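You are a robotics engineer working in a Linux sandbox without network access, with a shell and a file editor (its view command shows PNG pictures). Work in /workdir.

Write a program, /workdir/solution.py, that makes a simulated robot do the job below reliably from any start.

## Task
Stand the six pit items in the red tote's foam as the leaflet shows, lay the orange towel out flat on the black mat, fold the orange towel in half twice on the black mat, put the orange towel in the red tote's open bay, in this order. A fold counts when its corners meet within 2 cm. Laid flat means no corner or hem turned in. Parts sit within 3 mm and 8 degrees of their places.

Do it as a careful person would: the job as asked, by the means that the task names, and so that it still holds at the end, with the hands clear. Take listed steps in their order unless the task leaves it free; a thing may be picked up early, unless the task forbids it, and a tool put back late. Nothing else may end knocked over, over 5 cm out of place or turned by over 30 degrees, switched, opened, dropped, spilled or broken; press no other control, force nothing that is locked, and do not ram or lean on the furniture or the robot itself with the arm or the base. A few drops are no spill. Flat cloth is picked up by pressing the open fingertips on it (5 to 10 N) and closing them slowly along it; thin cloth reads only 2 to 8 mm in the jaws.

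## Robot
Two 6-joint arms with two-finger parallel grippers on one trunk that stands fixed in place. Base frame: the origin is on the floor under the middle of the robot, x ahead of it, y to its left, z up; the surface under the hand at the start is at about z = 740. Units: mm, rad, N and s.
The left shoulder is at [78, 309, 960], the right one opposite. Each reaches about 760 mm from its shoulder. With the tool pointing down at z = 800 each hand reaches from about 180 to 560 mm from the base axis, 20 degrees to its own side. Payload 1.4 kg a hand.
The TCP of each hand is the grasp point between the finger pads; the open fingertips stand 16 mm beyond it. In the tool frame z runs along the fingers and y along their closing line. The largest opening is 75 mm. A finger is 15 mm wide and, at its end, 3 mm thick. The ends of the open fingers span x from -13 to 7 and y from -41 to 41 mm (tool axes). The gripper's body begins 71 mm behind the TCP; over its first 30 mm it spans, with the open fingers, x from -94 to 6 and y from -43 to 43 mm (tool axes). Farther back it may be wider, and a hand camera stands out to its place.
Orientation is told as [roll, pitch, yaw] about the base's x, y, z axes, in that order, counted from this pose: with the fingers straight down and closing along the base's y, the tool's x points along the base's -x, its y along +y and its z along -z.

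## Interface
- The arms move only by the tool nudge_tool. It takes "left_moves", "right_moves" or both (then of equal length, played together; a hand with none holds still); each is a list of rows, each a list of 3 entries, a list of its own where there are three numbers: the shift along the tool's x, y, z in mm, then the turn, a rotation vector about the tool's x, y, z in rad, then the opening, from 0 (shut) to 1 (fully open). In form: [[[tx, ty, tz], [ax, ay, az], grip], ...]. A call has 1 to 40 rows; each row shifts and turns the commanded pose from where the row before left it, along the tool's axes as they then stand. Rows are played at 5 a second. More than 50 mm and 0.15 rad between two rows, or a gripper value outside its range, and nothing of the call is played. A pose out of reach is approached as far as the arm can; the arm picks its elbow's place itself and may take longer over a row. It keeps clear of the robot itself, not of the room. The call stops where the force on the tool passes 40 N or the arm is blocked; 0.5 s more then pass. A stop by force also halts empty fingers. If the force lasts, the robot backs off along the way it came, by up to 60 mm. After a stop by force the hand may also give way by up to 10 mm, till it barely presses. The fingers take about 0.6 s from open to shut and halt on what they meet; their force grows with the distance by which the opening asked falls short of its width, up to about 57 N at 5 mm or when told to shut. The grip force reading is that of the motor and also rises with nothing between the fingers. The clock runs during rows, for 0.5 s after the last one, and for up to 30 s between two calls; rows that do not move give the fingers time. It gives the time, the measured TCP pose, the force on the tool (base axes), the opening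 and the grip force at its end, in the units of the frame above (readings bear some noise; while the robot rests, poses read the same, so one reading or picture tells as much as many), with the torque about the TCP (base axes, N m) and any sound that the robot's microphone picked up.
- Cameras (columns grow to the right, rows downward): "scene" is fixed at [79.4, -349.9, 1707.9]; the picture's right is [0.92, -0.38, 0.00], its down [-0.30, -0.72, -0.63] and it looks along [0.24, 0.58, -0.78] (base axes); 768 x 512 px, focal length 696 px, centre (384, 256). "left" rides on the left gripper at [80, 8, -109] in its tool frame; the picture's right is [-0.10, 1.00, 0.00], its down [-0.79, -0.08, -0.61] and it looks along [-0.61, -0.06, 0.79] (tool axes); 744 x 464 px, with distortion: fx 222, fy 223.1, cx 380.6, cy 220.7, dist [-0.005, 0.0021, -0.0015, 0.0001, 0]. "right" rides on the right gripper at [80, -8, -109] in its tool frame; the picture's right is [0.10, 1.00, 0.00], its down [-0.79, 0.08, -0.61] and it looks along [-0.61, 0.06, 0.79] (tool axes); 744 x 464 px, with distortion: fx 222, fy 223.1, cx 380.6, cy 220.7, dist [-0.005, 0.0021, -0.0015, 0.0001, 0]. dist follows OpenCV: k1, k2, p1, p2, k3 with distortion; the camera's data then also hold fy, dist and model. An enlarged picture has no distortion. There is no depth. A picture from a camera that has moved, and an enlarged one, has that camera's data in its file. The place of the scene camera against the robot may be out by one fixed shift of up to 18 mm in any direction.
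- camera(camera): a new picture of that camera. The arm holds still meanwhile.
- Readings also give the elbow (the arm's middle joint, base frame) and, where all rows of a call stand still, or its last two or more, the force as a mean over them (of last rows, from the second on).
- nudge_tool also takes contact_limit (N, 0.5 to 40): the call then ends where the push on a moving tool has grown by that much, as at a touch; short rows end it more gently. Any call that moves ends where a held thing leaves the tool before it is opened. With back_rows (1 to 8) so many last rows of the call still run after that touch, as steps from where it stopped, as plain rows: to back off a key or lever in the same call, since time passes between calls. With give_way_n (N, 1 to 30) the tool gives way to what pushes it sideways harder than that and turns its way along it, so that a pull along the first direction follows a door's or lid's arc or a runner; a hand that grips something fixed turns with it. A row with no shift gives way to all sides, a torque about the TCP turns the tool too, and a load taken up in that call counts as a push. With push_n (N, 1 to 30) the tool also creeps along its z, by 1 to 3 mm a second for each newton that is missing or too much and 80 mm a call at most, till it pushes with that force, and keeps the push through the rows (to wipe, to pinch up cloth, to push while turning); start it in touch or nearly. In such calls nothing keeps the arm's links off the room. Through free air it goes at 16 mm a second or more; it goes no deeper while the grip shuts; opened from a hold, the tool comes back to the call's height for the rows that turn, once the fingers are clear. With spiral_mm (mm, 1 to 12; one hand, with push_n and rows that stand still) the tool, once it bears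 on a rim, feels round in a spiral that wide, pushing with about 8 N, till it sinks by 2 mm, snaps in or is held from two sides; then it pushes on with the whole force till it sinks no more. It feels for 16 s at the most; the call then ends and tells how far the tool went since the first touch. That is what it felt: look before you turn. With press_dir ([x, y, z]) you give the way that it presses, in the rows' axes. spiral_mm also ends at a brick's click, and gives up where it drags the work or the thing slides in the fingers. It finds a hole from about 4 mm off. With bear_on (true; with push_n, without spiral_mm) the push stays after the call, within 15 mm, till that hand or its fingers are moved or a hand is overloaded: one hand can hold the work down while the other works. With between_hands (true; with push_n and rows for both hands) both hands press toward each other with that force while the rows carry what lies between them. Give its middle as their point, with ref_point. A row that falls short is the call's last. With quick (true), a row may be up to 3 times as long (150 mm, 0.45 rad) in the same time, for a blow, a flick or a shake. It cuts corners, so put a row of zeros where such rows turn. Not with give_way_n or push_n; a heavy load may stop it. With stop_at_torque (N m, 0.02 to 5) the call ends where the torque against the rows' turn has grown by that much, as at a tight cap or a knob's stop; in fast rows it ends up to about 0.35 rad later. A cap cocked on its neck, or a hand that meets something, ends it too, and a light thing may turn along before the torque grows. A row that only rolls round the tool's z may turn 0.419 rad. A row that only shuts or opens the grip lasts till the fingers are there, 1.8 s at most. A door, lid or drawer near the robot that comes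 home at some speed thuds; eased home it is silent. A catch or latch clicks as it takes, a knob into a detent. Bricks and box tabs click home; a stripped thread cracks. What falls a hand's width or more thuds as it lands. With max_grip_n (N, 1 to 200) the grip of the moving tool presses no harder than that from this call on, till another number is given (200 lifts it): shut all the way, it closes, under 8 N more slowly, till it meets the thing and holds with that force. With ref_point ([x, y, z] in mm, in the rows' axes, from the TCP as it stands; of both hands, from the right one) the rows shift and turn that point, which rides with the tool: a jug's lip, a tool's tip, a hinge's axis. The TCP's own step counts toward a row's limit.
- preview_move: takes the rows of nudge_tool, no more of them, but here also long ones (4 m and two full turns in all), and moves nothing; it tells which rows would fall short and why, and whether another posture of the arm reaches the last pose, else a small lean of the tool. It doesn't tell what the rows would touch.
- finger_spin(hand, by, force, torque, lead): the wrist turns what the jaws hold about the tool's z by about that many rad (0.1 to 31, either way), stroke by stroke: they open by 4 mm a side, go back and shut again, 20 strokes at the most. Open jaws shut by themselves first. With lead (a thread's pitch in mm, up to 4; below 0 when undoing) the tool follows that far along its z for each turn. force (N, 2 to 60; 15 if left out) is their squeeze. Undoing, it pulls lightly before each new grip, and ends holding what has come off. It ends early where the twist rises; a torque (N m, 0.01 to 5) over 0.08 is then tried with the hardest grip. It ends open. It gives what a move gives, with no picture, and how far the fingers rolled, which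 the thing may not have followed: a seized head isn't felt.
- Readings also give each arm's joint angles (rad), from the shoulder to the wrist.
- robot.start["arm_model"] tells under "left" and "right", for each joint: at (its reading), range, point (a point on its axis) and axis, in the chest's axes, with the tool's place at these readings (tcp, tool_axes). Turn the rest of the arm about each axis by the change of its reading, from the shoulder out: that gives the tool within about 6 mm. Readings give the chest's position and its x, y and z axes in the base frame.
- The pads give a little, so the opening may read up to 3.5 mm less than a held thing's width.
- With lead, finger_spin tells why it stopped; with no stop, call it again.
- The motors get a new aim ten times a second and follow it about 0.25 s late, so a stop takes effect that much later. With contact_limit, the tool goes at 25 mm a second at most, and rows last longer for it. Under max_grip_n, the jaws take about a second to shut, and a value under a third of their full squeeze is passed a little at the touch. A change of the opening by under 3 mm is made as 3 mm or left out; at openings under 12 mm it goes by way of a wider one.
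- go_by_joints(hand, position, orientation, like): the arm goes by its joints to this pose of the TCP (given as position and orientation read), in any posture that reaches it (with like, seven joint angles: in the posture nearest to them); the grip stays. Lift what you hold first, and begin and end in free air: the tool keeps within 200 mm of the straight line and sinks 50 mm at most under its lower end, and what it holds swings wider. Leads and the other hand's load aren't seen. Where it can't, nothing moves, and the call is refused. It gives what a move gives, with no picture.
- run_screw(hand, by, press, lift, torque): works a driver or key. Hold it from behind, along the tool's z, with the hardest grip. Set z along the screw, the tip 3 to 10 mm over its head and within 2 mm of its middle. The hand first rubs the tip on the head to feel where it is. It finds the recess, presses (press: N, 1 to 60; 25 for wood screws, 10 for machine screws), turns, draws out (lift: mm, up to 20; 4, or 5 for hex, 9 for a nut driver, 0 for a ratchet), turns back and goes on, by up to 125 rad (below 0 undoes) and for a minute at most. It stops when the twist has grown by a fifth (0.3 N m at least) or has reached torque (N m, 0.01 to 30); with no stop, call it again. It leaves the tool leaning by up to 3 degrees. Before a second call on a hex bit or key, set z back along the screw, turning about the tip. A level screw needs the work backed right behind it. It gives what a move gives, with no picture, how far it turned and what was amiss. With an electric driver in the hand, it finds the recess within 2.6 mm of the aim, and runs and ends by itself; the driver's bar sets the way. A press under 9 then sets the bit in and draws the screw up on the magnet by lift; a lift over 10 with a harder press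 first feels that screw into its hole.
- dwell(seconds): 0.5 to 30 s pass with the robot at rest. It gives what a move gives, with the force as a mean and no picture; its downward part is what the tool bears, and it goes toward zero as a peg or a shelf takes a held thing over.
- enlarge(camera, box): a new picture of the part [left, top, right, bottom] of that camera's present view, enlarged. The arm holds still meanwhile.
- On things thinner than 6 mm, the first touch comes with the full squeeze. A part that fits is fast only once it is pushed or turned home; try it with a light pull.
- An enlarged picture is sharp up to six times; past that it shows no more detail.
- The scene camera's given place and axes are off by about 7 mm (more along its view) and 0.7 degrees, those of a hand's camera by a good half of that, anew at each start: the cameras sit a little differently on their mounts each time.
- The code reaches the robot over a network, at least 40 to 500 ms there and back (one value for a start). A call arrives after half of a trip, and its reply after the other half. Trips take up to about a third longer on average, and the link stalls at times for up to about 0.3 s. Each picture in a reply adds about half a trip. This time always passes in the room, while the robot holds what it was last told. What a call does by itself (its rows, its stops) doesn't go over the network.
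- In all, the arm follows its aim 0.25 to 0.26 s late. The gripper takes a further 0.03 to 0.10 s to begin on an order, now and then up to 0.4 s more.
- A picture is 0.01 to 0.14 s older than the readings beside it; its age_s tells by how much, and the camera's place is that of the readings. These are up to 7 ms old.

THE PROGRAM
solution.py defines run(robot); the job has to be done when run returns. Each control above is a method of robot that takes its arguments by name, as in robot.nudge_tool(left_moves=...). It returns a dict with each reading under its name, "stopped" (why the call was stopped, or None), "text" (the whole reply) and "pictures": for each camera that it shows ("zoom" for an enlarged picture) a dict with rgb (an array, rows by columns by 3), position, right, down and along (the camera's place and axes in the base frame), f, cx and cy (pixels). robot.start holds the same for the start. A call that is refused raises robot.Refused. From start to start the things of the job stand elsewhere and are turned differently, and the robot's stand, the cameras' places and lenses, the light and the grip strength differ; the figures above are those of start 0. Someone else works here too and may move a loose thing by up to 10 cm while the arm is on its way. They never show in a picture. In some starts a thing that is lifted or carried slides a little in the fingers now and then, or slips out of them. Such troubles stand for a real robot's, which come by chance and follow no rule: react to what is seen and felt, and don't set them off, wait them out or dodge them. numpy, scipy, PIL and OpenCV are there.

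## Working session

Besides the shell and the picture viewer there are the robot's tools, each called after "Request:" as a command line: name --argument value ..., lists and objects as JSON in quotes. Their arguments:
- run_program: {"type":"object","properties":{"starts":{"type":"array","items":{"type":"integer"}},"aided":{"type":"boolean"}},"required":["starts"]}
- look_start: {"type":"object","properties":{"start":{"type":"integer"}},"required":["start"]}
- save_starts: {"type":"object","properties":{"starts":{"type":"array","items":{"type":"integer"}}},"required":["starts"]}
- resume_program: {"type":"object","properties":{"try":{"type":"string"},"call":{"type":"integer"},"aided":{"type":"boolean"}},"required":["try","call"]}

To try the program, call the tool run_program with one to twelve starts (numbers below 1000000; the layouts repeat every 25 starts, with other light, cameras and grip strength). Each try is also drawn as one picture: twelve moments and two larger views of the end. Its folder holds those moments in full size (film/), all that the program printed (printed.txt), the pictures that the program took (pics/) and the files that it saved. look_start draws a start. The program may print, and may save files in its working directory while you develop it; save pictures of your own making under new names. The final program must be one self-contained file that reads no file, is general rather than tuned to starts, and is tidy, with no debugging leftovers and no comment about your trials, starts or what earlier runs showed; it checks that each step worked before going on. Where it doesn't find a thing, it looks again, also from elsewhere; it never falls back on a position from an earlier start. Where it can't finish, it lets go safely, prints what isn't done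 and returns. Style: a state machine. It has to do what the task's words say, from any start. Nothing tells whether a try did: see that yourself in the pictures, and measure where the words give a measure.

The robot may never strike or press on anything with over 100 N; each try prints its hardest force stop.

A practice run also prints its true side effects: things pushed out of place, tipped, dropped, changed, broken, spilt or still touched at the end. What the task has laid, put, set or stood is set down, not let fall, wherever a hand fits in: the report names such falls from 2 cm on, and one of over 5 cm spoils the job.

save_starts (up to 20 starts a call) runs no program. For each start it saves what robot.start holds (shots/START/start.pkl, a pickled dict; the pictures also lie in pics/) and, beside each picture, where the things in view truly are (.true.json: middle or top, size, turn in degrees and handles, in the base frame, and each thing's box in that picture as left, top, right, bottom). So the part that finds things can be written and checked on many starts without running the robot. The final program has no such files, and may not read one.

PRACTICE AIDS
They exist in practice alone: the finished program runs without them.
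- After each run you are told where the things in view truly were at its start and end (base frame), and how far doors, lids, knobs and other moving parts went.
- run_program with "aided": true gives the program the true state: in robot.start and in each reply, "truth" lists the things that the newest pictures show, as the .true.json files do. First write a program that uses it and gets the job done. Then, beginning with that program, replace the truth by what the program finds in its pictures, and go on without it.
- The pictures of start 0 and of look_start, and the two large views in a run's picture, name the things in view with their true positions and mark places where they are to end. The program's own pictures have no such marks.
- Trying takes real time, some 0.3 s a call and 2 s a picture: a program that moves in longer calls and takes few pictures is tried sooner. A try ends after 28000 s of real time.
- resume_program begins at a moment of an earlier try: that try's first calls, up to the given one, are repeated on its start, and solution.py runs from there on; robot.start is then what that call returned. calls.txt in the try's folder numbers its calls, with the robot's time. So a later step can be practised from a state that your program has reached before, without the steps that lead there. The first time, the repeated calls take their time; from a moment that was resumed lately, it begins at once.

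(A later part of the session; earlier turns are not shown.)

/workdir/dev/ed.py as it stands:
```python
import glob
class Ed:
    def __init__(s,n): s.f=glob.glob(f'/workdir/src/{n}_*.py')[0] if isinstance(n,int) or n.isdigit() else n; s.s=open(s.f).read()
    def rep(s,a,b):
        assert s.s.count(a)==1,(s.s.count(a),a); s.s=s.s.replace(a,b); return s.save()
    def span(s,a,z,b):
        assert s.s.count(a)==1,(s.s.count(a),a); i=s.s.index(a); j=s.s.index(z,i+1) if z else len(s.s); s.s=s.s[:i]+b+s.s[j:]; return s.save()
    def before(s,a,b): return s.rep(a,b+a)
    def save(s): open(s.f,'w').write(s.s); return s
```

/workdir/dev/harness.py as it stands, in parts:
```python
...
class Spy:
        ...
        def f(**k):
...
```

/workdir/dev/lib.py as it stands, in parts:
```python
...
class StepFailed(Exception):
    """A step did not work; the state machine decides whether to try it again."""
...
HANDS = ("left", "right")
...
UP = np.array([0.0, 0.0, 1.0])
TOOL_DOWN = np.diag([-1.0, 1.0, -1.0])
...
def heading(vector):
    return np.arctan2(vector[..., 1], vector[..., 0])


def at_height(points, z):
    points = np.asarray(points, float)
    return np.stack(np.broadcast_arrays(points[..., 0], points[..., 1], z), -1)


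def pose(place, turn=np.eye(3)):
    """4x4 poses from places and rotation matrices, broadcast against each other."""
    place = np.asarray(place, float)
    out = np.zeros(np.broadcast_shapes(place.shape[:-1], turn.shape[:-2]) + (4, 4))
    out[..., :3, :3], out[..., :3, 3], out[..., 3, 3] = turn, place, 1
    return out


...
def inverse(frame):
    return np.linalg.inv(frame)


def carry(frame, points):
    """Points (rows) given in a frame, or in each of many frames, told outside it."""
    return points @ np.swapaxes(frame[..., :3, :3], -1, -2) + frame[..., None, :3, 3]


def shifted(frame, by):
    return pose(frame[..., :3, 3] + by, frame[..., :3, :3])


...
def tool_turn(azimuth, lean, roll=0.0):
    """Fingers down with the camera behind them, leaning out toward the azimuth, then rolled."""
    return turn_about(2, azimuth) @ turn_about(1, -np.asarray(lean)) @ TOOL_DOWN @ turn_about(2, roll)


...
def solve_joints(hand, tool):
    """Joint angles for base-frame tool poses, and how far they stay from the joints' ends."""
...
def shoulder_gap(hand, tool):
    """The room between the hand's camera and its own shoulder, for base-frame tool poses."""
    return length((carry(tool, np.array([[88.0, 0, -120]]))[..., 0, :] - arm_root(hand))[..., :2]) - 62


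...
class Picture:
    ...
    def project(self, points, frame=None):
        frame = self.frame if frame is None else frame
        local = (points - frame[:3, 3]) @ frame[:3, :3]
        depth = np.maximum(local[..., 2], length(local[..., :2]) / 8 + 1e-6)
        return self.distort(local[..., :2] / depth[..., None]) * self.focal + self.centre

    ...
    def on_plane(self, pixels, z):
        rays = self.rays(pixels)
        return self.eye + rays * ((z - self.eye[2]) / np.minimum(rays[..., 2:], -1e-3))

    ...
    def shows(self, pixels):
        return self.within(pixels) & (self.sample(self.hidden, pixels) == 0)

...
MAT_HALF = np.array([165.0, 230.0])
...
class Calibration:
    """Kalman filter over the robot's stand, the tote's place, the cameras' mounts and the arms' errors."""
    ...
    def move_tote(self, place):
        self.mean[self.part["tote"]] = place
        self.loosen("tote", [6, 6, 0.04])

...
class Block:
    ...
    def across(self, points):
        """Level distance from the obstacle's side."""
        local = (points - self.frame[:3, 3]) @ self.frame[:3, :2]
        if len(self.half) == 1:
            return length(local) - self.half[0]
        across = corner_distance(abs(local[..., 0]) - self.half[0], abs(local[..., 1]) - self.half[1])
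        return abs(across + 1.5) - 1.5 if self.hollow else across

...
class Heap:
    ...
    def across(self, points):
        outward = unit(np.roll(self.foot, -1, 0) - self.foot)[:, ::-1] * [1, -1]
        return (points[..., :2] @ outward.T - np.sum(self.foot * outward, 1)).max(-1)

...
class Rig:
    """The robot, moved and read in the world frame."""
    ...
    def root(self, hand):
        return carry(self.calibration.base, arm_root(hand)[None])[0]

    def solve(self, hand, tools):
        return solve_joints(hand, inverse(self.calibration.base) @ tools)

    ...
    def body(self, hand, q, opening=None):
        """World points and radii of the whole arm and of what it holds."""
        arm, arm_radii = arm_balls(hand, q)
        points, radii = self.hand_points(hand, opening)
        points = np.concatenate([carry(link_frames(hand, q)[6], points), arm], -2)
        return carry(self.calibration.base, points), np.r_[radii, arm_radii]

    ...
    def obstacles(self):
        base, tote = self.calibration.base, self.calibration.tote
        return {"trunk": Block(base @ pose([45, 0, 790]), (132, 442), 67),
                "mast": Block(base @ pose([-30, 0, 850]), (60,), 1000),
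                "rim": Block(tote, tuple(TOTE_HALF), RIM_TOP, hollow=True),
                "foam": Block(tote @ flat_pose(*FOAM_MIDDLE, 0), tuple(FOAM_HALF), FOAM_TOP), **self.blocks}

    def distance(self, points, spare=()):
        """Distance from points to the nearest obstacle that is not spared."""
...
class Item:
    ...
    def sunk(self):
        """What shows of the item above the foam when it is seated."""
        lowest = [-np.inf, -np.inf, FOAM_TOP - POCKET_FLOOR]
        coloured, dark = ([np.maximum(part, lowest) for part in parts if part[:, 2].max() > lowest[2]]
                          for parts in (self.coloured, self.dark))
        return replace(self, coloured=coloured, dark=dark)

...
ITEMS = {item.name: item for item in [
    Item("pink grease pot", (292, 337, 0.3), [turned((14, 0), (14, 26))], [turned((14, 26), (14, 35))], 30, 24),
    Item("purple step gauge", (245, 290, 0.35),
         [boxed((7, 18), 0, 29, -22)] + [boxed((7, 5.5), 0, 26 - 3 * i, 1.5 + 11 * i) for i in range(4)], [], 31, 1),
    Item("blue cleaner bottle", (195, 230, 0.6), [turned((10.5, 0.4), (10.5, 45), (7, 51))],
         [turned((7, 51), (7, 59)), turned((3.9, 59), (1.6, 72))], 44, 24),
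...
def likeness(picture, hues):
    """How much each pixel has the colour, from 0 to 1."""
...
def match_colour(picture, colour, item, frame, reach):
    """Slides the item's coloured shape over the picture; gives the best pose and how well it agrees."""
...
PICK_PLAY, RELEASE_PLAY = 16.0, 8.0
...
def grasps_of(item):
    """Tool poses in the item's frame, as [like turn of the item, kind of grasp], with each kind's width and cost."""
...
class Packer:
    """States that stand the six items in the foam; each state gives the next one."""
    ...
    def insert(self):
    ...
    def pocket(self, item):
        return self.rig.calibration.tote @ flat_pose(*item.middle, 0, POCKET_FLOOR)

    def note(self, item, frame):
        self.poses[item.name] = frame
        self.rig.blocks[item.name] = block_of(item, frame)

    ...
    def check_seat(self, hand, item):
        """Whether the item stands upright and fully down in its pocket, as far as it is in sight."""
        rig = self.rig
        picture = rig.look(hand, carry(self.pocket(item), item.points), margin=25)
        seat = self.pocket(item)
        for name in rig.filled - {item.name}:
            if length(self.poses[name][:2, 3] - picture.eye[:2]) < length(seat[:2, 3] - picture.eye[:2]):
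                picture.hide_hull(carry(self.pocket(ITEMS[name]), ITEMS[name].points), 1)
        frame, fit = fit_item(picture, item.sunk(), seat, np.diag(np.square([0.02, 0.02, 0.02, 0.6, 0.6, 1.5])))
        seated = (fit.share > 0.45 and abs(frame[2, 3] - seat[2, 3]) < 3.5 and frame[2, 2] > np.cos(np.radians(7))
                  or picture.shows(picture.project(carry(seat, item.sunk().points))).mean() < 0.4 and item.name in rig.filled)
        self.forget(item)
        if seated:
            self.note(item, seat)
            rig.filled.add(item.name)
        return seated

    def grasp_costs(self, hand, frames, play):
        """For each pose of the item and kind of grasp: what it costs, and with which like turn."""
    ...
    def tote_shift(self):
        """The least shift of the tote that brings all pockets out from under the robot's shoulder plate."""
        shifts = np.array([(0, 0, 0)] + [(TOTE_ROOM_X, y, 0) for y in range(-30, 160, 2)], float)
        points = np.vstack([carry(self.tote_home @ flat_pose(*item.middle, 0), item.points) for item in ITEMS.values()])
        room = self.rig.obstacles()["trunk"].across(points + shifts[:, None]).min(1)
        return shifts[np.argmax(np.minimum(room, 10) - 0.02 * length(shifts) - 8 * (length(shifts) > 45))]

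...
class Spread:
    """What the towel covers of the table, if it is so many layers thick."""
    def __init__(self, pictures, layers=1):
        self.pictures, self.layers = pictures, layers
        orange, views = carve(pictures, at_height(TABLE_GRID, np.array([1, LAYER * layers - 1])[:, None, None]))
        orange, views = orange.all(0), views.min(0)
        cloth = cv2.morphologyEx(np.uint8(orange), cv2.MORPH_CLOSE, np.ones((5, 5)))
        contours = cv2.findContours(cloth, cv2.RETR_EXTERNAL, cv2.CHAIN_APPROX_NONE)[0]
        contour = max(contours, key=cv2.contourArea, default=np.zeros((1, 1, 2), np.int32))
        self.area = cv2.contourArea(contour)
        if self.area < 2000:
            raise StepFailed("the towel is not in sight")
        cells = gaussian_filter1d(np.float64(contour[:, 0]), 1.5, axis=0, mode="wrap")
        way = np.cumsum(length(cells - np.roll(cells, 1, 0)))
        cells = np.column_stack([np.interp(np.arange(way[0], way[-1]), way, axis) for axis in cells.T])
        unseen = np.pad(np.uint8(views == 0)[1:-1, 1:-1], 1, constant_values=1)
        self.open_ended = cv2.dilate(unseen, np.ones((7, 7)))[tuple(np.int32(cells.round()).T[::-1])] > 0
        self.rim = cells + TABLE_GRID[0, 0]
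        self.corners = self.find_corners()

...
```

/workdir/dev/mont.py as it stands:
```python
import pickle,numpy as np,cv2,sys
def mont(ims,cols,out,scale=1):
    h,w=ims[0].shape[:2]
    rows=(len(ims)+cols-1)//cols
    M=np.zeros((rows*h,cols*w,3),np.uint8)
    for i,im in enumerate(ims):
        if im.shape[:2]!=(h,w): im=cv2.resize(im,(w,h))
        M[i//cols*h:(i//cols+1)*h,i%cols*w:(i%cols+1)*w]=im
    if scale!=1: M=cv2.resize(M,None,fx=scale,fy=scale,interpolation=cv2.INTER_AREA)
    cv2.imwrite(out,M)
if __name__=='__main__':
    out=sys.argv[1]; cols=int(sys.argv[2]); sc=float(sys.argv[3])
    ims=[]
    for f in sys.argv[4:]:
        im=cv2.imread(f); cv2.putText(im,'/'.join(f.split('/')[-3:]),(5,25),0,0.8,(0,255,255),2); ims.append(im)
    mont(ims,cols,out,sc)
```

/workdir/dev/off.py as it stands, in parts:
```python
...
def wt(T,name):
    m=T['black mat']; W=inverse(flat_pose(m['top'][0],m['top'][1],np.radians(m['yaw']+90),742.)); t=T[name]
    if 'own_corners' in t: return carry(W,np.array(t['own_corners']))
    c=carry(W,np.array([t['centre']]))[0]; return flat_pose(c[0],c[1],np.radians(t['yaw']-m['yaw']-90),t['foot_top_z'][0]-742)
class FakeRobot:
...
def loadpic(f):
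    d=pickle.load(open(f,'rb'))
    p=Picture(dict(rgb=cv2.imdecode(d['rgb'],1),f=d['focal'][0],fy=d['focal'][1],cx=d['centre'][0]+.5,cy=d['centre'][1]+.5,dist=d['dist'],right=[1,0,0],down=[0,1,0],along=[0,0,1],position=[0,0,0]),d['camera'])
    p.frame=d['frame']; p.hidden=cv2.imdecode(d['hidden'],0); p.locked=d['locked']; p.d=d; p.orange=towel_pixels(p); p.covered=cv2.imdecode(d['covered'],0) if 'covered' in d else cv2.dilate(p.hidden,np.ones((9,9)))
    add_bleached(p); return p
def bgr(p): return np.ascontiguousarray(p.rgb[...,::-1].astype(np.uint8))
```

View /tmp/m.png

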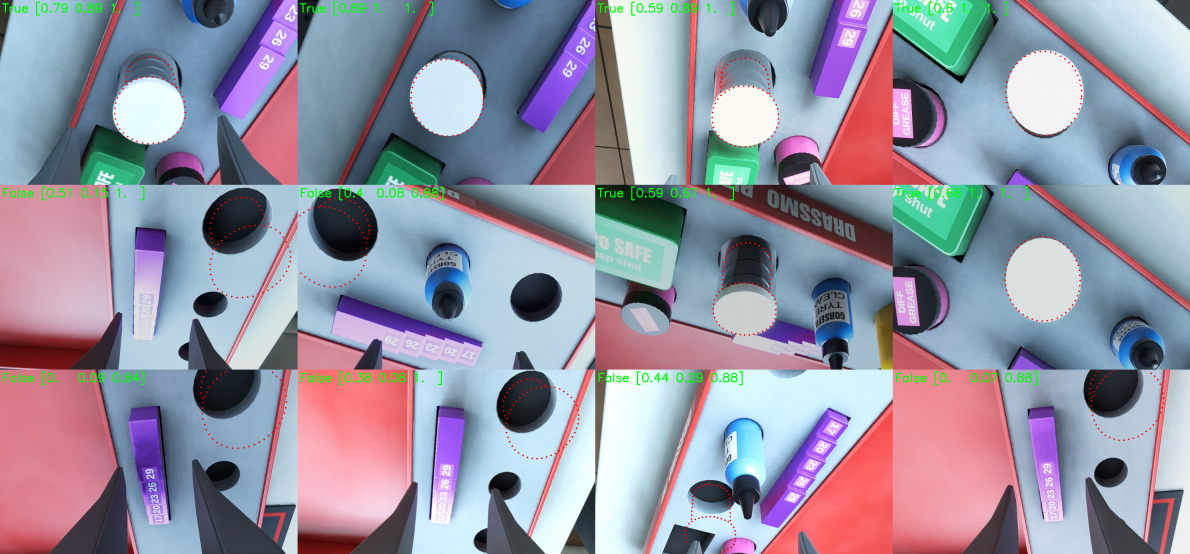

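```bash
cd /workdir/dev; cat > e_.py <<'E'
from ed import Ed
Ed(40).rep("""        seated = (fit.share > 0.45 and abs(frame[2, 3] - seat[2, 3]) < 3.5 and frame[2, 2] > np.cos(np.radians(7))
                  or picture.shows(picture.project(carry(seat, item.sunk().points))).mean() < 0.4 and item.name in rig.filled)
""","""        coloured = not item.hues or match_colour(picture, likeness(picture, item.hues), item.sunk(), seat, 2)[0] > 0.06
        fits = fit.share > 0.45 and abs(frame[2, 3] - seat[2, 3]) < 3.5 and frame[2, 2] > np.cos(np.radians(7))
        hidden = picture.shows(picture.project(carry(seat, item.sunk().points))).mean() < 0.4
        seated = coloured and fits or hidden and item.name in rig.filled
""")
E
python3 e_.py; ./T 074_start45 200 | grep -v "refit\|check_seat" | awk '{k=$1$2$3$4; if(!(k in s)||NR<30){print; s[k]=1}}' | head -48; ls ../runs/074_start45 | head -40
```

```text
== /workdir/runs/074_start45/log.txt
STATE begin call 0 real 0
STATE look_at_fingers call 3 real 12
STATE begin call 5 real 17
STATE choose call 9 real 36
STATE draw_tote_out clear wheel tube None call 9 real 36
STATE choose clear wheel tube (array([-105.4,-166.2, 24 ]),194.0,0) call 24 real 58
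PLAN pink grease pot right lean 0.0 -0.0 w 28 True [ 84.18 -159.64 -0.01] [-0 0 1] -> [ -59.82 -433.07 12 ] [0 0 1] 0.17
STATE hover pink grease pot (array([ 84.1,-160.5, 17 ]),172.0,0) call 24 real 58
 find pink grease pot 0.85 [ 83.88 -160.99 17.53] [0 0 1] (array([ 84.1,-160.5, 17 ]),172.0,0)
STATE pick pink grease pot (array([ 84.1,-160.5, 17 ]),172.0,0) call 27 real 64
STATE carry_over pink grease pot (array([ 80.6,-159.8, 34 ]),172.0,1) call 37 real 71
STATE insert pink grease pot (array([ -58.7,-425 , 58 ]),113.0,1) call 40 real 81
STATE release pink grease pot (array([ -59.4,-431.3, 30 ]),113.0,1) call 50 real 92
STATE choose pink grease pot (array([ -59.4,-431.3, 29 ]),113.0,0) call 54 real 98
PLAN purple step gauge right lean -22.49 -22.5 w 14 True [-119.72 -78.13 0.01] [0 0 1] -> [ -61.26 -337.05 12 ] [-0 -0 1] 0.07
STATE hover purple step gauge (array([-119.5, -77.1, 14 ]),-87.0,0) call 54 real 98
 find purple step gauge 0.92 [-120.49 -78.3 14.54] [0 0 1] (array([-119.5, -77.1, 14 ]),-87.0,0)
STATE pick purple step gauge (array([-119.5, -77.1, 14 ]),-87.0,0) call 58 real 107
STATE carry_over purple step gauge (array([-123., -82., 30]),-86.0,1) call 65 real 115
STATE insert purple step gauge (array([ -57.3,-334.5, 72 ]),-89.0,1) call 68 real 128
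STATE release purple step gauge (array([ -60.8,-338 , 29 ]),-89.0,1) call 75 real 139
STATE choose purple step gauge (array([ -60.8,-336.6, 26 ]),-89.0,0) call 79 real 145
Setback: no grasp takes the blue cleaner bottle to its pocket.
STATE recover blue cleaner bottle (array([ 2.8,-62.2, 36 ]),39.0,0) call 79 real 148
STATE choose blue cleaner bottle (array([ 2.8,-62.2, 36 ]),39.0,0) call 80 real 149
Setback: no grasp takes the blue cleaner bottle to its pocket.
STATE recover blue cleaner bottle (array([ 2.8,-62.2, 36 ]),39.0,0) call 80 real 151
STATE choose blue cleaner bottle (array([ 2.8,-62.2, 36 ]),39.0,0) call 80 real 151
PLAN yellow oil bottle right lean -0.0 -0.0 w 26 True [128.64 -56.04 -0.41] [0 0 1] -> [-104.19 -282.15 12 ] [0 0 1] 0.09
STATE hover yellow oil bottle (array([128 ,-54.4, 39 ]),-80.0,0) call 80 real 170
 find yellow oil bottle 0.79 [127.77 -55.03 38.77] [ 0 -0 1] (array([128 ,-54.4, 39 ]),-80.0,0)
STATE pick yellow oil bottle (array([128 ,-54.4, 39 ]),-80.0,0) call 83 real 182
STATE carry_over yellow oil bottle (array([126.6,-55.9, 57 ]),-80.0,2) call 93 real 189
STATE insert yellow oil bottle (array([-103.2,-278.6, 88 ]),191.0,1) call 96 real 198
STATE release yellow oil bottle (array([-103.9,-282.1, 51 ]),190.0,0) call 103 real 206
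STATE choose yellow oil bottle (array([-103.9,-282.1, 51 ]),190.0,0) call 107 real 213
PLAN green battery tin right lean 0.0 -0.0 w 32 True [ -8.07 -172.27 0 ] [0 0 1] -> [-101.18 -452.86 12 ] [0 0 1] 0.06
STATE hover green battery tin (array([ -7.8,-170.4, 17 ]),-76.0,0) call 107 real 213
 find green battery tin 0.89 [ -8.81 -171.05 16.57] [0 0 1] (array([ -7.8,-170.4, 17 ]),-76.0,0)
STATE pick green battery tin (array([ -7.8,-170.4, 17 ]),-76.0,0) call 110 real 221
STATE carry_over green battery tin (array([ -12.7,-172.5, 38 ]),-76.0,1) call 120 real 229
STATE insert green battery tin (array([ -98.3,-447.6, 77 ]),92.0,5) call 123 real 240
STATE release green battery tin (array([-100.4,-451.1, 30 ]),91.0,2) call 132 real 251
STATE choose green battery tin (array([-100.4,-451.1, 29 ]),91.0,0) call 136 real 256
PLAN clear wheel tube right lean 0.02 -0.0 w 32 True [-106.05 -166.58 0.04] [ 0 -0 1] -> [-102.46 -386.69 12 ] [0 0 1] 0.16
STATE hover clear wheel tube (array([-105.4,-166.2, 24 ]),194.0,0) call 136 real 256
 find clear wheel tube 0.64 [-106.35 -166.76 24.37] [0 0 1] (array([-105.4,-166.2, 24 ]),194.0,0)
calls.txt
film
film.png
log.txt
p003_left.pkl
p003_right.pkl
p003_scene.pkl
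p004_left.pkl
p005_right.pkl
p006_scene.pkl
p007_scene.pkl
p008_left.pkl
p009_right.pkl
p011_right.pkl
p018_right.pkl
p021_right.pkl
p024_right.pkl
p026_right.pkl
p027_right.pkl
p039_right.pkl
p040_right.pkl
p043_right.pkl
p044_right.pkl
p053_right.pkl
p054_right.pkl
p057_right.pkl
p058_right.pkl
p067_right.pkl
p068_right.pkl
p071_right.pkl
p072_right.pkl
p078_right.pkl
p079_right.pkl
p082_right.pkl
p083_right.pkl
p095_right.pkl
p096_right.pkl
p099_right.pkl
p100_right.pkl
p106_right.pkl
```

```bash
cd /workdir/dev; cat >> off.py <<'E'
def rig_at(f):
    """offline rig at a saved picture: run/call"""
    run,n=f.split('/'); p=loadpic(glob.glob(f'/workdir/runs/{run}/p{int(n):03d}*.pkl')[0]); d=p.d; r={}
    for h in HANDS:
        T=inverse(d['base'])@d['tools'][h]; q=solve_joints(h,T)[0]
        r[h+'_position']=T[:3,3]; r[h+'_orientation']=Rotation.from_matrix(T[:3,:3]@TOOL_DOWN).as_euler('xyz'); r[h+'_gripper_width']=d['widths'][h]; r[h+'_joint angles']=np.insert(q,2,0)
    rig=Rig(FakeRobot(r)); rig.calibration=Calibration((0,0,0)); rig.calibration.first_stand=d['base']; rig.calibration.move_tote([*d['tote'][:2,3],heading(d['tote'][:,0])])
    return rig,p
def seat_all(rig,names=None):
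    P=Packer(rig)
    for n in names or ITEMS: P.note(ITEMS[n],P.pocket(ITEMS[n])); rig.filled.add(n)
    return P
E
cat > t1.py <<'E'
from off import *
rig,p=rig_at('074_start45/79'); P=seat_all(rig,list(ITEMS)[:2]); print(rig.root('right'),rig.calibration['tote'])
t0=rig.calibration['tote'].copy()
for d in [(0,0),(3,0),(6,0),(0,-20),(0,20),(0,40),(0,80),(-5,0)]:
  rig.calibration.move_tote(t0+[*d,0]); P=seat_all(rig,list(ITEMS)[:2]); o=[]
  for n in list(ITEMS)[2:]:
    P.item=ITEMS[n]; c,t=P.grasp_costs('right',P.pocket(P.item)[None],RELEASE_PLAY); g=grasps_of(P.item)[0]
    T=P.pocket(P.item)@g; q,m=rig.solve('right',T); m2=rig.solve('right',shifted(T,50*UP))[1]; mm=np.minimum(m,m2+.1)-9*(T[...,2,2]>-0.54); i=np.unravel_index(mm.argmax(),mm.shape)
    o.append((n[:4],c.min().round(1),mm.max().round(2)))
    if n[0]=='b' and d==(0,0): print(q[i].round(2),shoulder_gap('right',inverse(rig.calibration.base)@T[i]),m[i],m2[i])
  print(d,*o)
E
python3 build.py; python3 t1.py | sed 's/np.float64//g'; grep -h "tote \[" ../runs/074_start45/log.txt | sed -n '5p;12p;20p' | cut -c60-
```

```text
[-277.52304427 -328.42432347  216.61739734] [  17.34536059 -372.11411914    0.01683642]
[-0.69  0.47  2.2   0.86  1.65 -0.17] 78.77302402264468 0.596340532791503 0.4823113817444118
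(0, 0) ('blue', (1000.2), (0.58)) ('yell', (0.3), (0.58)) ('gree', (0.4), (0.64)) ('clea', (0.4), (0.6))
(3, 0) ('blue', (1000.2), (0.59)) ('yell', (0.3), (0.58)) ('gree', (0.4), (0.64)) ('clea', (0.4), (0.6))
(6, 0) ('blue', (1.8), (0.59)) ('yell', (0.3), (0.58)) ('gree', (0.4), (0.65)) ('clea', (0.3), (0.6))
(0, -20) ('blue', (1000.2), (0.59)) ('yell', (0.3), (0.57)) ('gree', (0.4), (0.67)) ('clea', (0.3), (0.6))
(0, 20) ('blue', (0.3), (0.58)) ('yell', (0.3), (0.58)) ('gree', (0.4), (0.63)) ('clea', (1.3), (0.59))
(0, 40) ('blue', (0.2), (0.59)) ('yell', (0.3), (0.6)) ('gree', (0.4), (0.61)) ('clea', (0.8), (0.59))
(0, 80) ('blue', (0.2), (0.6)) ('yell', (0.3), (0.63)) ('gree', (1000.3), (0.62)) ('clea', (0.4), (0.59))
(-5, 0) ('blue', (1000.2), (0.58)) ('yell', (0.3), (0.57)) ('gree', (0.4), (0.64)) ('clea', (0.4), (0.6))
.9] sd [1.9 1.  1. ] tote [ -10.75 -391.22   -0.  ]
 sd [1.8 1.  1. ] tote [ -10.38 -391.23   -0.  ]
sd [0.6 0.3 0.6] tote [  20.18 -371.82   -0.02]
```

```bash
cd /workdir/dev; cat > t1.py <<'E'
from off import *
for f in ('074_start45/9','074_start38/9','074_start31/9'):
  rig,p=rig_at(f); P=Packer(rig); P.tote_home=rig.calibration.tote; print(f,rig.calibration['tote'],P.tote_shift())
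  t0=rig.calibration['tote'].copy()
  for y in range(0,130,10):
    rig.calibration.move_tote(t0+[27,y,0]); o=[]
    for n in ITEMS:
        P.item=ITEMS[n]; o.append(float(P.grasp_costs('right',P.pocket(P.item)[None],RELEASE_PLAY)[0].min().round(1)))
    print(y,o,[int(rig.obstacles()['trunk'].across(carry(P.pocket(it),it.points)).min()) for it in ITEMS.values()])
E
python3 t1.py
```

```text
074_start45/9 [ -10.2781722  -391.24442      -0.00117671] [30. 20.  0.]
0 [0.3, 0.3, 1.1, 0.3, 0.4, 0.3] [83, 32, -8, 22, 51, 17]
10 [0.3, 0.4, 1.2, 0.3, 0.4, 0.3] [76, 32, -3, 29, 44, 10]
20 [0.3, 0.4, 0.3, 0.3, 0.4, 0.4] [69, 34, 3, 36, 37, 3]
30 [0.3, 0.3, 0.3, 0.3, 0.4, 0.5] [62, 34, 10, 43, 30, -3]
40 [0.3, 0.3, 0.2, 0.3, 0.4, 0.6] [55, 32, 17, 50, 23, -10]
50 [0.3, 0.3, 0.2, 0.3, 0.4, 0.5] [48, 32, 24, 57, 15, -12]
60 [0.3, 0.3, 0.2, 0.3, 0.5, 0.5] [40, 36, 31, 64, 8, -11]
70 [0.3, 0.3, 0.2, 0.3, 0.6, 0.6] [34, 41, 38, 71, 1, -4]
80 [0.3, 0.3, 0.2, 0.3, 1.3, 0.4] [29, 48, 45, 78, -5, 2]
90 [0.3, 0.3, 0.2, 0.3, 1000.3, 0.4] [25, 55, 52, 85, -12, 9]
100 [0.3, 0.3, 0.2, 0.3, 1.1, 0.3] [25, 62, 59, 92, -7, 16]
110 [0.3, 0.2, 0.2, 0.3, 0.7, 0.3] [26, 69, 66, 99, 0, 23]
120 [0.3, 0.2, 0.2, 0.3, 0.7, 0.3] [30, 76, 73, 106, 1, 30]
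074_start38/9 [ -10.19609147 -390.95442612   -0.00051854] [30. 80.  0.]
0 [0.3, 0.2, 0.2, 0.3, 1000.3, 0.4] [10, 58, 55, 88, -47, 12]
10 [0.3, 0.2, 0.2, 0.3, 1000.3, 0.4] [17, 65, 63, 95, -40, 19]
20 [0.3, 0.2, 0.2, 0.3, 1000.3, 0.3] [24, 72, 70, 102, -33, 26]
30 [0.3, 0.2, 0.2, 0.3, 1000.3, 0.3] [31, 79, 77, 109, -26, 33]
40 [0.3, 0.2, 0.2, 0.3, 1000.3, 0.3] [38, 86, 84, 117, -19, 40]
50 [0.3, 0.2, 0.2, 0.3, 1000.3, 0.3] [45, 93, 91, 124, -12, 47]
60 [0.3, 0.2, 0.2, 0.3, 1.3, 0.3] [52, 100, 98, 131, -5, 54]
70 [0.3, 0.2, 0.2, 0.3, 0.5, 0.3] [59, 107, 105, 138, 1, 61]
80 [0.3, 0.2, 0.2, 0.3, 0.4, 0.3] [66, 114, 112, 145, 8, 68]
90 [0.3, 0.2, 0.2, 0.3, 0.4, 0.3] [73, 121, 119, 152, 15, 75]
100 [0.3, 0.2, 0.2, 0.3, 0.4, 0.3] [80, 128, 126, 159, 22, 82]
110 [0.3, 0.2, 0.2, 0.3, 0.4, 0.3] [87, 135, 133, 166, 30, 89]
120 [0.3, 0.2, 0.2, 0.3, 0.4, 0.3] [94, 142, 140, 173, 37, 97]
074_start31/9 [ -10.25546937 -390.90463802    0.00018413] [30. 74.  0.]
0 [0.4, 0.2, 0.2, 0.3, 1000.3, 0.3] [13, 61, 59, 92, -44, 15]
10 [0.3, 0.2, 0.2, 0.3, 1000.3, 0.3] [20, 68, 66, 99, -37, 22]
20 [0.3, 0.2, 0.2, 0.3, 1000.3, 0.3] [27, 75, 73, 106, -30, 29]
30 [0.3, 0.2, 0.2, 0.3, 1000.3, 0.3] [34, 82, 80, 113, -23, 36]
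40 [0.3, 0.2, 0.2, 0.3, 1000.3, 0.3] [41, 89, 87, 120, -16, 43]
50 [0.3, 0.2, 0.2, 0.3, 2.3, 0.3] [48, 96, 94, 127, -9, 50]
60 [0.3, 0.2, 0.2, 0.3, 0.7, 0.3] [55, 103, 101, 134, -2, 58]
70 [0.3, 0.2, 0.2, 0.3, 0.4, 0.3] [62, 110, 108, 141, 5, 65]
80 [0.3, 0.2, 0.2, 0.3, 0.3, 0.3] [69, 117, 115, 148, 12, 72]
90 [0.3, 0.2, 0.2, 0.3, 0.3, 0.3] [76, 125, 123, 155, 19, 79]
100 [0.3, 0.2, 0.2, 0.3, 0.3, 0.3] [84, 132, 130, 163, 26, 86]
110 [0.3, 0.2, 0.2, 0.3, 0.3, 0.3] [91, 139, 137, 170, 33, 93]
120 [0.3, 0.2, 0.2, 0.3, 0.3, 0.3] [98, 146, 144, 177, 40, 100]
```

```bash
cd /workdir/dev; cat > t1.py <<'E'
from off import *
rig,p=rig_at('074_start45/79'); P=seat_all(rig,list(ITEMS)[:2]); P.item=it=ITEMS['blue cleaner bottle']
print(rig.obstacles()['trunk'].across(carry(P.pocket(it),it.points)).min())
for yaw in range(0,105,15):
  for lean in (-15,-7.5,0):
    T=P.pocket(it)@pose([0,0,44],tool_turn(np.radians(yaw),np.radians(lean))); q,m=rig.solve('right',T); pts,r=rig.body('right',q,29)
    d=rig.distance(pts,tuple(rig.blocks))-r; i=d.argmin(); print(yaw,lean,m.round(2),d.min().round(1),carry(inverse(T),pts[i][None]).round())
E
python3 t1.py
```

```text
-7.516562666686326
0 -15 0.5 -12.3 [[  7. -15.  11.]]
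0 -7.5 0.39 -11.4 [[  7. -15.  11.]]
0 0 0.24 -13.8 [[  7. -15. -46.]]
15 -15 0.49 -8.1 [[  7. -15.  11.]]
15 -7.5 0.38 -7.5 [[  7. -15.  11.]]
15 0 0.26 -10.2 [[  6. -15. -46.]]
30 -15 0.45 -4.5 [[  6. -15.  11.]]
30 -7.5 0.35 -4.7 [[  7. -15. -30.]]
30 0 0.25 -7.2 [[  7. -15. -46.]]
45 -15 0.41 -6.3 [[ 7. 16. 11.]]
45 -7.5 0.31 -5.1 [[ 7. 16. 11.]]
45 0 0.23 -7.1 [[  7.  34. -46.]]
60 -15 0.34 -10.2 [[ 7. 16. 11.]]
60 -7.5 0.26 -9.9 [[  7.  34. -46.]]
60 0 0.19 -15.2 [[  6.  34. -46.]]
75 -15 0.26 -13.2 [[ 7. 17. 11.]]
75 -7.5 0.2 -15.2 [[  7.  27. -30.]]
75 0 0.16 -18.6 [[  7.  27. -30.]]
90 -15 0.17 -17.6 [[  7.  27. -30.]]
90 -7.5 0.14 -20.4 [[  7.  28. -30.]]
90 0 0.12 -23.1 [[  7.  27. -30.]]
```

```bash
cd /workdir/dev; cat > e_.py <<'E'
from ed import Ed
e=Ed(40)
e.rep("""        self.drawn_out = False
""","""        self.cramped, self.drawn_out = list(ITEMS.values()), False
""")
e.rep("""        self.drawn_out = True
        return self.choose""","""        self.cramped, self.drawn_out = [], True
        return self.choose""")
e.rep("""        raise StepFailed(f"no grasp takes""","""        if self.rig.obstacles()["trunk"].across(carry(self.pocket(item), item.points)).min() < 10:
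            self.cramped = [item]
        raise StepFailed(f"no grasp takes""")
e.rep("brings all pockets out","brings the cramped pockets out")
e.rep("for item in ITEMS.values()])\n        room","for item in self.cramped])\n        room")
e.rep("""        if self.drawn_out or not self.tote_shift().any():""","""        if not self.cramped or not (self.drawn_out or self.tote_shift().any()):""")
E
python3 e_.py; for s in 43 28 26; do ./T 074_start$s 130 | grep "stretched\|STATE lay_out\|STATE draw_out\|steered\|PINCH\|BOX" | sed -n '/lay_out/{x;p;x;:a;p;n;ba};h' | head -$((s==26?9:22)); done
```

```text
TOWEL stretched [[-56,-159,404],[-49,160,412],[-59,184,216],[-5,-176,204]] 0.23
STATE lay_out call 427 real 1068
 BOX 0.84 [-16 3] [406 251] (-134,-187 0.2T) (-149,195 0.0T) (101,212 0.5) (100,-197 0.0)
 PINCH right [ 82 -167] closing 90.0 lean 42.0 width 8.2 tips [ 77 -165 17] true [-24,1,11]
 PINCH left [ 95 167] closing 90.0 lean 24.0 width 8.0 tips [ 89 159 18] true [-41,0,3]
TOWEL stretched [[-70,-195,228],[-58,194,215],[-61,157,387],[-64,-162,400]] 0.22
STATE lay_out call 460 real 1187
 BOX 0.62 [-60 -3] [398 196] (-158,-196 0.7) (-159,196 1.6) (30,195 1.4T) (16,-203 0.0T)
 PINCH right [ 8 -177] closing 88.0 lean 24.0 width 3.8 tips [ -0 -176 16] true [-3,2,11]
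 PINCH left [ 19 153] closing 88.0 lean 6.0 width 5.9 tips [ 13 147 30] true [11,-2,11]
TOWEL stretched [[-37,-161,411],[-14,167,416],[-75,207,184],[-73,-183,160]] 0.2
STATE draw_out call 494 real 1288
 steered l [ 67 160 22] [ 80 152 43] bend 7 w4.0 r [ 67 -160 22] [ 69 -154 38] bend 9 w3.6
 BOX 0.99 [-26 2] [405 338] (46,-203 15.6) (-175,-184 0.2) (-190,-140 6.5) (-169,212 0.1T) (109,172 0.3) (109,-71 0.1)
 PINCH right [-177 -161] closing 89.0 lean 24.0 width 5.9 tips [-180 -163 25] true [-15,-2,27]
 PINCH left [-170 166] closing 89.0 lean 24.0 width 4.2 tips [-173 160 35] true [-21,-8,32]
TOWEL stretched [[-47,-192,205],[-23,194,205],[-55,161,415],[-60,-162,416]] 0.2
STATE lay_out call 532 real 1393
 BOX 0.87 [-10 -6] [407 260] (-139,-189 0.2T) (-139,186 0.0T) (106,198 0.3) (109,-211 0.8)
 PINCH right [-127 -173] closing 90.0 lean 24.0 width 5.3 tips [-129 -173 27] true [-20,-2,27]
 PINCH left [-135 153] closing 90.0 lean 30.0 width 7.2 tips [-140 142 33] true [-22,-12,38]
TOWEL stretched [[-68,-189,203],[-27,198,199],[-55,158,419],[-62,-159,404]] 0.2
TOWEL stretched [[-16,185,182],[-18,-206,195],[-51,-168,397],[-53,162,407]] 0.22
STATE lay_out call 293 real 649
 BOX 0.95 [-12 -2] [402 280] (-146,-188 0.4T) (-148,201 0.0T) (124,194 0.0T) (113,-206 0.2T)
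 PINCH right [ 104 -182] closing 88.0 lean 24.0 width 3.7 tips [ 100 -178 24] true [1,5,28]
 PINCH left [124 148] closing 88.0 lean 6.0 width 4.4 tips [116 142 20] true [4,-9,18]
TOWEL stretched [[-25,160,413],[-35,-168,410],[-74,-190,156],[-61,201,166]] 0.18
STATE lay_out call 327 real 746
 BOX 0.82 [-34 0] [410 245] (-156,-195 2.1) (-152,196 0.3) (71,206 0.0T) (85,-193 0.0T)
 PINCH right [ 75 -171] closing 92.0 lean 18.0 width 4.1 tips [ 68 -170 24] true [-17,1,39]
 PINCH left [ 77 161] closing 92.0 lean -6.0 width 3.7 tips [ 73 154 23] true [6,-9,22]
TOWEL stretched [[-109,174,156],[-44,-209,160],[-53,-178,418],[-28,165,413]] 0.17
STATE lay_out call 361 real 839
 BOX 0.84 [-28 -13] [405 249] (-153,-207 0.3) (-154,185 0.8) (91,186 0.0T) (90,-207 0.8T)
 PINCH right [ 78 -190] closing 90.0 lean 18.0 width 4.4 tips [ 71 -189 23] true [-4,1,23]
 PINCH left [ 90 140] closing 90.0 lean -0.0 width 4.4 tips [ 84 132 23] true [6,-11,20]
TOWEL stretched [[-25,162,418],[-39,-165,409],[-106,-191,160],[-89,200,167]] 0.2
STATE lay_out call 395 real 936
 BOX 0.80 [-38 2] [400 247] (-153,-196 2.5) (-171,179 1.5) (53,207 0.0T) (92,-190 0.0T)
 PINCH right [ 78 -167] closing 96.0 lean 18.0 width 3.9 tips [ 74 -166 32] true [5,2,32]
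 PINCH left [ 51 173] closing 96.0 lean -6.0 width 3.9 tips [ 44 163 21] true [5,-12,18]
TOWEL stretched [[-78,191,155],[-85,-200,159],[-32,-171,410],[-23,165,414]] 0.18
STATE lay_out call 427 real 1034
TOWEL stretched [[-54,-164,404],[-49,167,403],[-33,196,181],[-8,-193,186]] 0.22
STATE lay_out call 329 real 654
 BOX 0.96 [-7 7] [397 283] (-144,-181 0.5T) (-148,204 0.0T) (123,204 0.0T) (125,-192 0.0T)
 PINCH right [-130 -163] closing 91.0 lean -0.0 width 6.5 tips [-134 -164 27] true [-18,-2,35]
 PINCH left [-144 163] closing 91.0 lean -0.0 width 4.0 tips [-149 153 33] true [-16,-11,38]
 BOX 0.47 [ 60 -14] [402 146] (10,-213 0.0T) (-21,180 0.4T) (116,191 0.0) (151,-206 0.6)
 PINCH left [ 54 -187] closing 95.0 lean 29.0 width 8.0 tips [ 49 -182 20] true [-48,-17,26] [-44,-12,18]
 BOX 0.23 [50 71] [205 143] (-12,-34 2.4) (-22,167 7.9T) (121,168 3.8) (121,-6 1.8)
 PINCH right [51 -9] closing 91.0 lean 0.0 width 8.0 tips [ 52 -35 25] true
```

```bash
cd /workdir/dev; grep -n -B14 -m1 "shows no corner" ../runs/074_start25/log.txt | cut -c1-200; cat > t1.py <<'E'
from off import *
ims=[]
for f in sys.argv[1:]:
    run,n=f.split('/'); p=loadpic(glob.glob(f'/workdir/runs/{run}/p{int(n):03d}*.pkl')[0]); im=np.uint8(np.clip(bgr(p)*1.5,0,255))
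    cv2.drawContours(im,cv2.findContours(np.uint8(p.orange>.5),cv2.RETR_LIST,cv2.CHAIN_APPROX_NONE)[0],-1,(0,255,0),1)
    cv2.drawContours(im,cv2.findContours(p.covered,cv2.RETR_LIST,cv2.CHAIN_APPROX_NONE)[0],-1,(255,0,0),1)
    s=Spread([p])
    for c in s.corners: cv2.circle(im,np.int32(p.project(at_height(c.place,3.))).tolist(),6,(255,0,255),2)
    cv2.putText(im,f,(5,20),0,0.6,(0,255,255),2); ims.append(im)
mont(ims,2,'/tmp/m.png',0.9)
E
cp t1.py seg.py; for s in 25 31 38; do grep -B6 "shows no corner" ../runs/074_start$s/log.txt | grep -o "\[[0-9]*\] camera" | tr '\n' ' '; echo; done
```

```text
420-  [216] nudge_tool lx8 p[309.2, 378.8, 1055.2] F[1.8, -0.4, 1.6] w0.0 g43.7 quick=False t=297.6 real=1.7  
421-  [217] camera camera=left t=None real=1.5  
422-     fix left 140 1.00 d [0.2 0.  0.4] [-0.2  1.   0.3] sd [0.7 0.7 0.4] tote [  -8.56 -389.37    0.  ]
423-  [218] enlarge camera=left box=[239, 18, 518, 191] t=None real=1.1  ['2.66 times; it has an f, cx and cy of its own']
424-     fix left 90 1.00 d [-0.  0.  0.] [ 0.1  0.2 -0. ] sd [0.6 0.6 0.4] tote [  -8.52 -389.37    0.  ]
425-  BOX 0.46 [ 8. 42.] [389. 195.] (-60,-123 2.5) (-76,-85 6.2T) (-95,50 6.0) (6,180 0.0T) (119,212 5.6) (35,-163 0.0T)
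426-TOWEL  [[-78, -89, 4], [88, 26, 34], [5, 179, 3], [35, -163, 3]] 0.46
427-  NEAT 0 False cut [77, 79, 12, 37]
428-STATE choose   call 218 real 362
429-STATE take_pair   call 218 real 362
430-  [219] nudge_tool lx6 p[202.7, 384.2, 999.5] F[2.3, -0.2, 2.2] w0.0 g44.2 quick=False t=301.0 real=1.1  
431-  [220] nudge_tool rx21 p[384.9, 273.7, 866.1] F[-1.9, -6.0, 0.2] w52.2 g0.2 quick=False t=305.8 real=1.9  
432-  [221] camera camera=right t=None real=1.2  
433-     fix right 87 0.91 d [0.5 1.1 0.9] [-4.9  0.7  1.7] sd [1.  0.5 0.7] tote [  -8.56 -389.38    0.  ]
434:Setback: the towel shows no corner where one is needed.
[221] camera [229] camera [237] camera [245] camera [253] camera [261] camera 
[751] camera 
[511] camera [589] camera 
```

```bash
cd /workdir/dev; python3 seg.py 074_start25/221 074_start31/751 074_start38/511 074_start38/589
```

```text
(no output)
```

View /tmp/m.png

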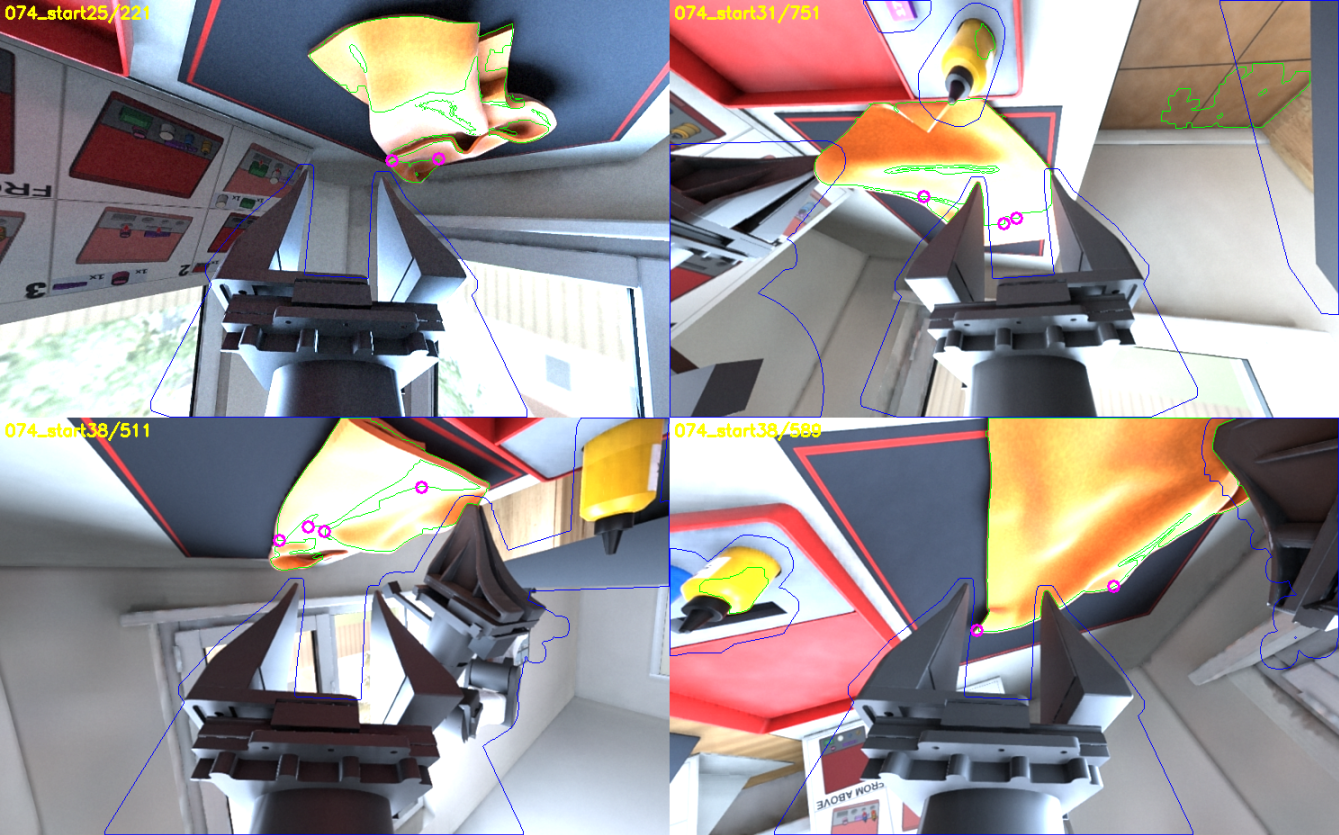

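```bash
cd /workdir/dev; cat > t1.py <<'E'
from off import *
import random
for f,pts in (('074_start25/221',[(440,135),(470,140),(500,120),(420,150),(380,150),(620,100),(600,170)]),('074_start31/751',[(300,200),(330,188),(370,230),(250,225),(380,265)]),('074_start38/511',[(450,90),(470,70),(400,110),(330,100),(280,100),(500,45)])):
    run,n=f.split('/'); p=loadpic(glob.glob(f'/workdir/runs/{run}/p{int(n):03d}*.pkl')[0]); print([cv2.blur(p.rgb,(3,3))[y,x].round().astype(int).tolist() for x,y in pts])
fs=[f for f in glob.glob('/workdir/runs/0[67]*/p*_[lr]*.pkl')]; random.seed(1); random.shuffle(fs); R=[]
for f in fs[:500]:
    p=loadpic(f)
    if not p.d['truth'] or not all(n in p.d['truth'] and wt(p.d['truth'],n)[1,3]<-260 for n in ITEMS): continue
    r,g,b=cv2.split(cv2.GaussianBlur(p.rgb,(0,0),0.8))
    m=(r>110)&(r>1.12*b)&(g>b)&(g>0.6*r)&(p.covered==0)&(p.orange<.5)
    px=np.argwhere(m); on=(abs(p.on_plane(px[:,::-1],0.)[:,:2])<MAT_HALF-4).all(1); m[:]=0; m[tuple(px[on].T)]=1
    m=cv2.morphologyEx(np.uint8(m),cv2.MORPH_OPEN,np.ones((3,3))); im=bgr(p); cv2.drawContours(im,cv2.findContours(m,cv2.RETR_LIST,cv2.CHAIN_APPROX_NONE)[0],-1,(0,255,0),2)
    cv2.putText(im,f[14:],(5,25),0,0.9,(0,255,255),2); R.append((m.sum(),im)); R.sort(key=lambda x:-x[0]); R=R[:16]
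print([int(r[0]) for r in R]); mont([r[1] for r in R],4,'/tmp/m.png',0.5)
E
python3 t1.py
```

```text
[[206, 176, 171], [202, 166, 158], [241, 235, 245], [211, 193, 196], [20, 24, 33], [20, 26, 38], [94, 106, 121]]
[[244, 198, 156], [251, 230, 222], [248, 213, 185], [52, 55, 67], [243, 211, 191]]
[[250, 207, 192], [250, 214, 207], [253, 212, 198], [239, 181, 151], [54, 63, 79], [13, 7, 9]]/workdir/dev/t1.py:13: RuntimeWarning: overflow encountered in scalar negative
  cv2.putText(im,f[14:],(5,25),0,0.9,(0,255,255),2); R.append((m.sum(),im)); R.sort(key=lambda x:-x[0]); R=R[:16]
Traceback (most recent call last):
  File "/workdir/dev/t1.py", line 8, in <module>
    if not p.d['truth'] or not all(n in p.d['truth'] and wt(p.d['truth'],n)[1,3]<-260 for n in ITEMS): continue
                               ~~~^^^^^^^^^^^^^^^^^^^^^^^^^^^^^^^^^^^^^^^^^^^^^^^^^^^^^^^^^^^^^^^^^^^
  File "/workdir/dev/t1.py", line 8, in <genexpr>
    if not p.d['truth'] or not all(n in p.d['truth'] and wt(p.d['truth'],n)[1,3]<-260 for n in ITEMS): continue
                                                         ~~^^^^^^^^^^^^^^^^
  File "/workdir/dev/off.py", line 6, in wt
    m=T['black mat']; W=inverse(flat_pose(m['top'][0],m['top'][1],np.radians(m['yaw']+90),742.)); t=T[name]
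      ~^^^^^^^^^^^^^
KeyError: 'black mat'
```

View /tmp/m.png

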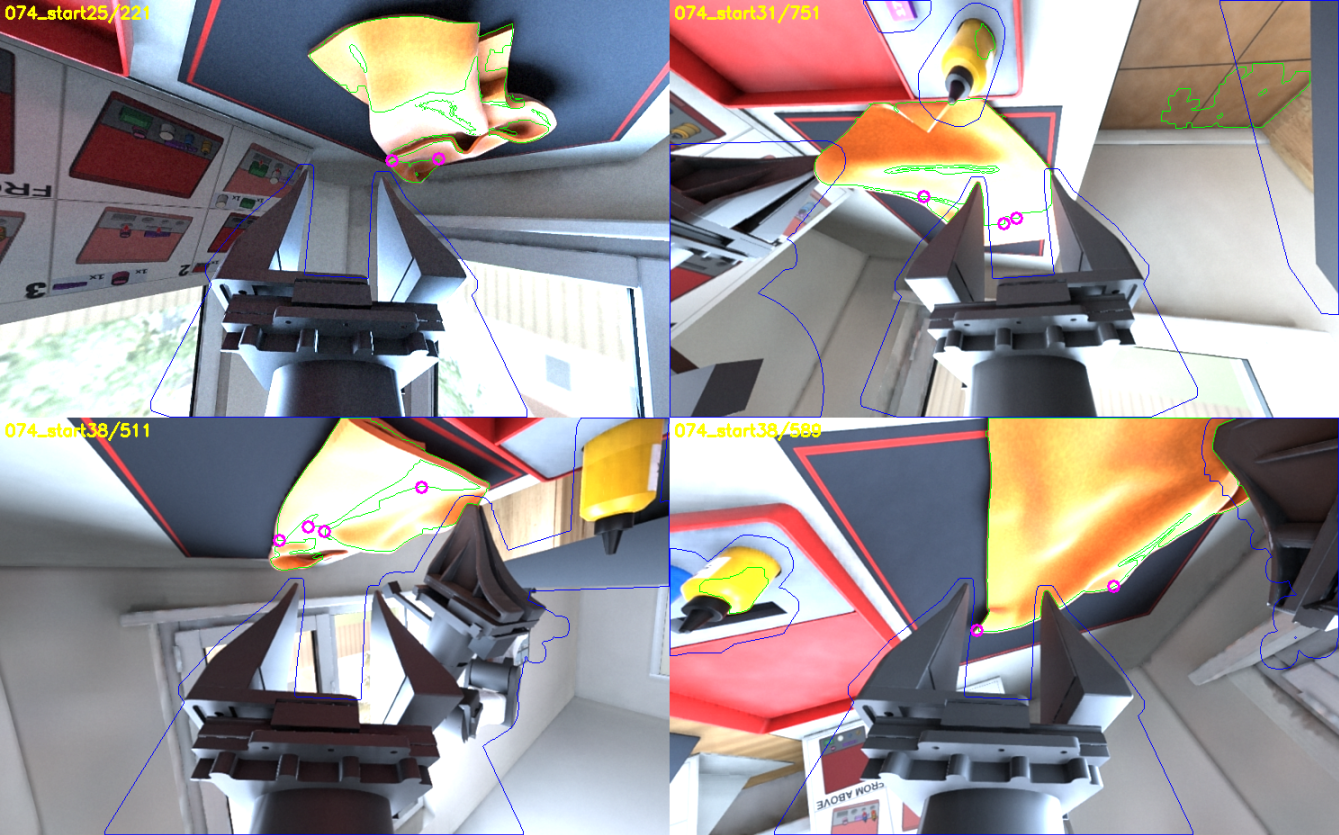

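```bash
cd /workdir/dev; sed -i "s/if not p.d\['truth'\] or/if 'black mat' not in p.d['truth'] or/; s/m=(r>110)&(r>1.12\*b)&(g>b)&(g>0.6\*r)/m=(r>130)\&(r>b)\&(g>0.65*r)/; s/(m.sum(),im)/(int(m.sum()),im)/" t1.py; python3 t1.py | tail -1
```

```text
[34916, 25069, 22864, 22342, 21069, 20315, 18268, 17287, 15977, 15231, 14114, 13991, 13748, 11407, 10118, 9973]
```

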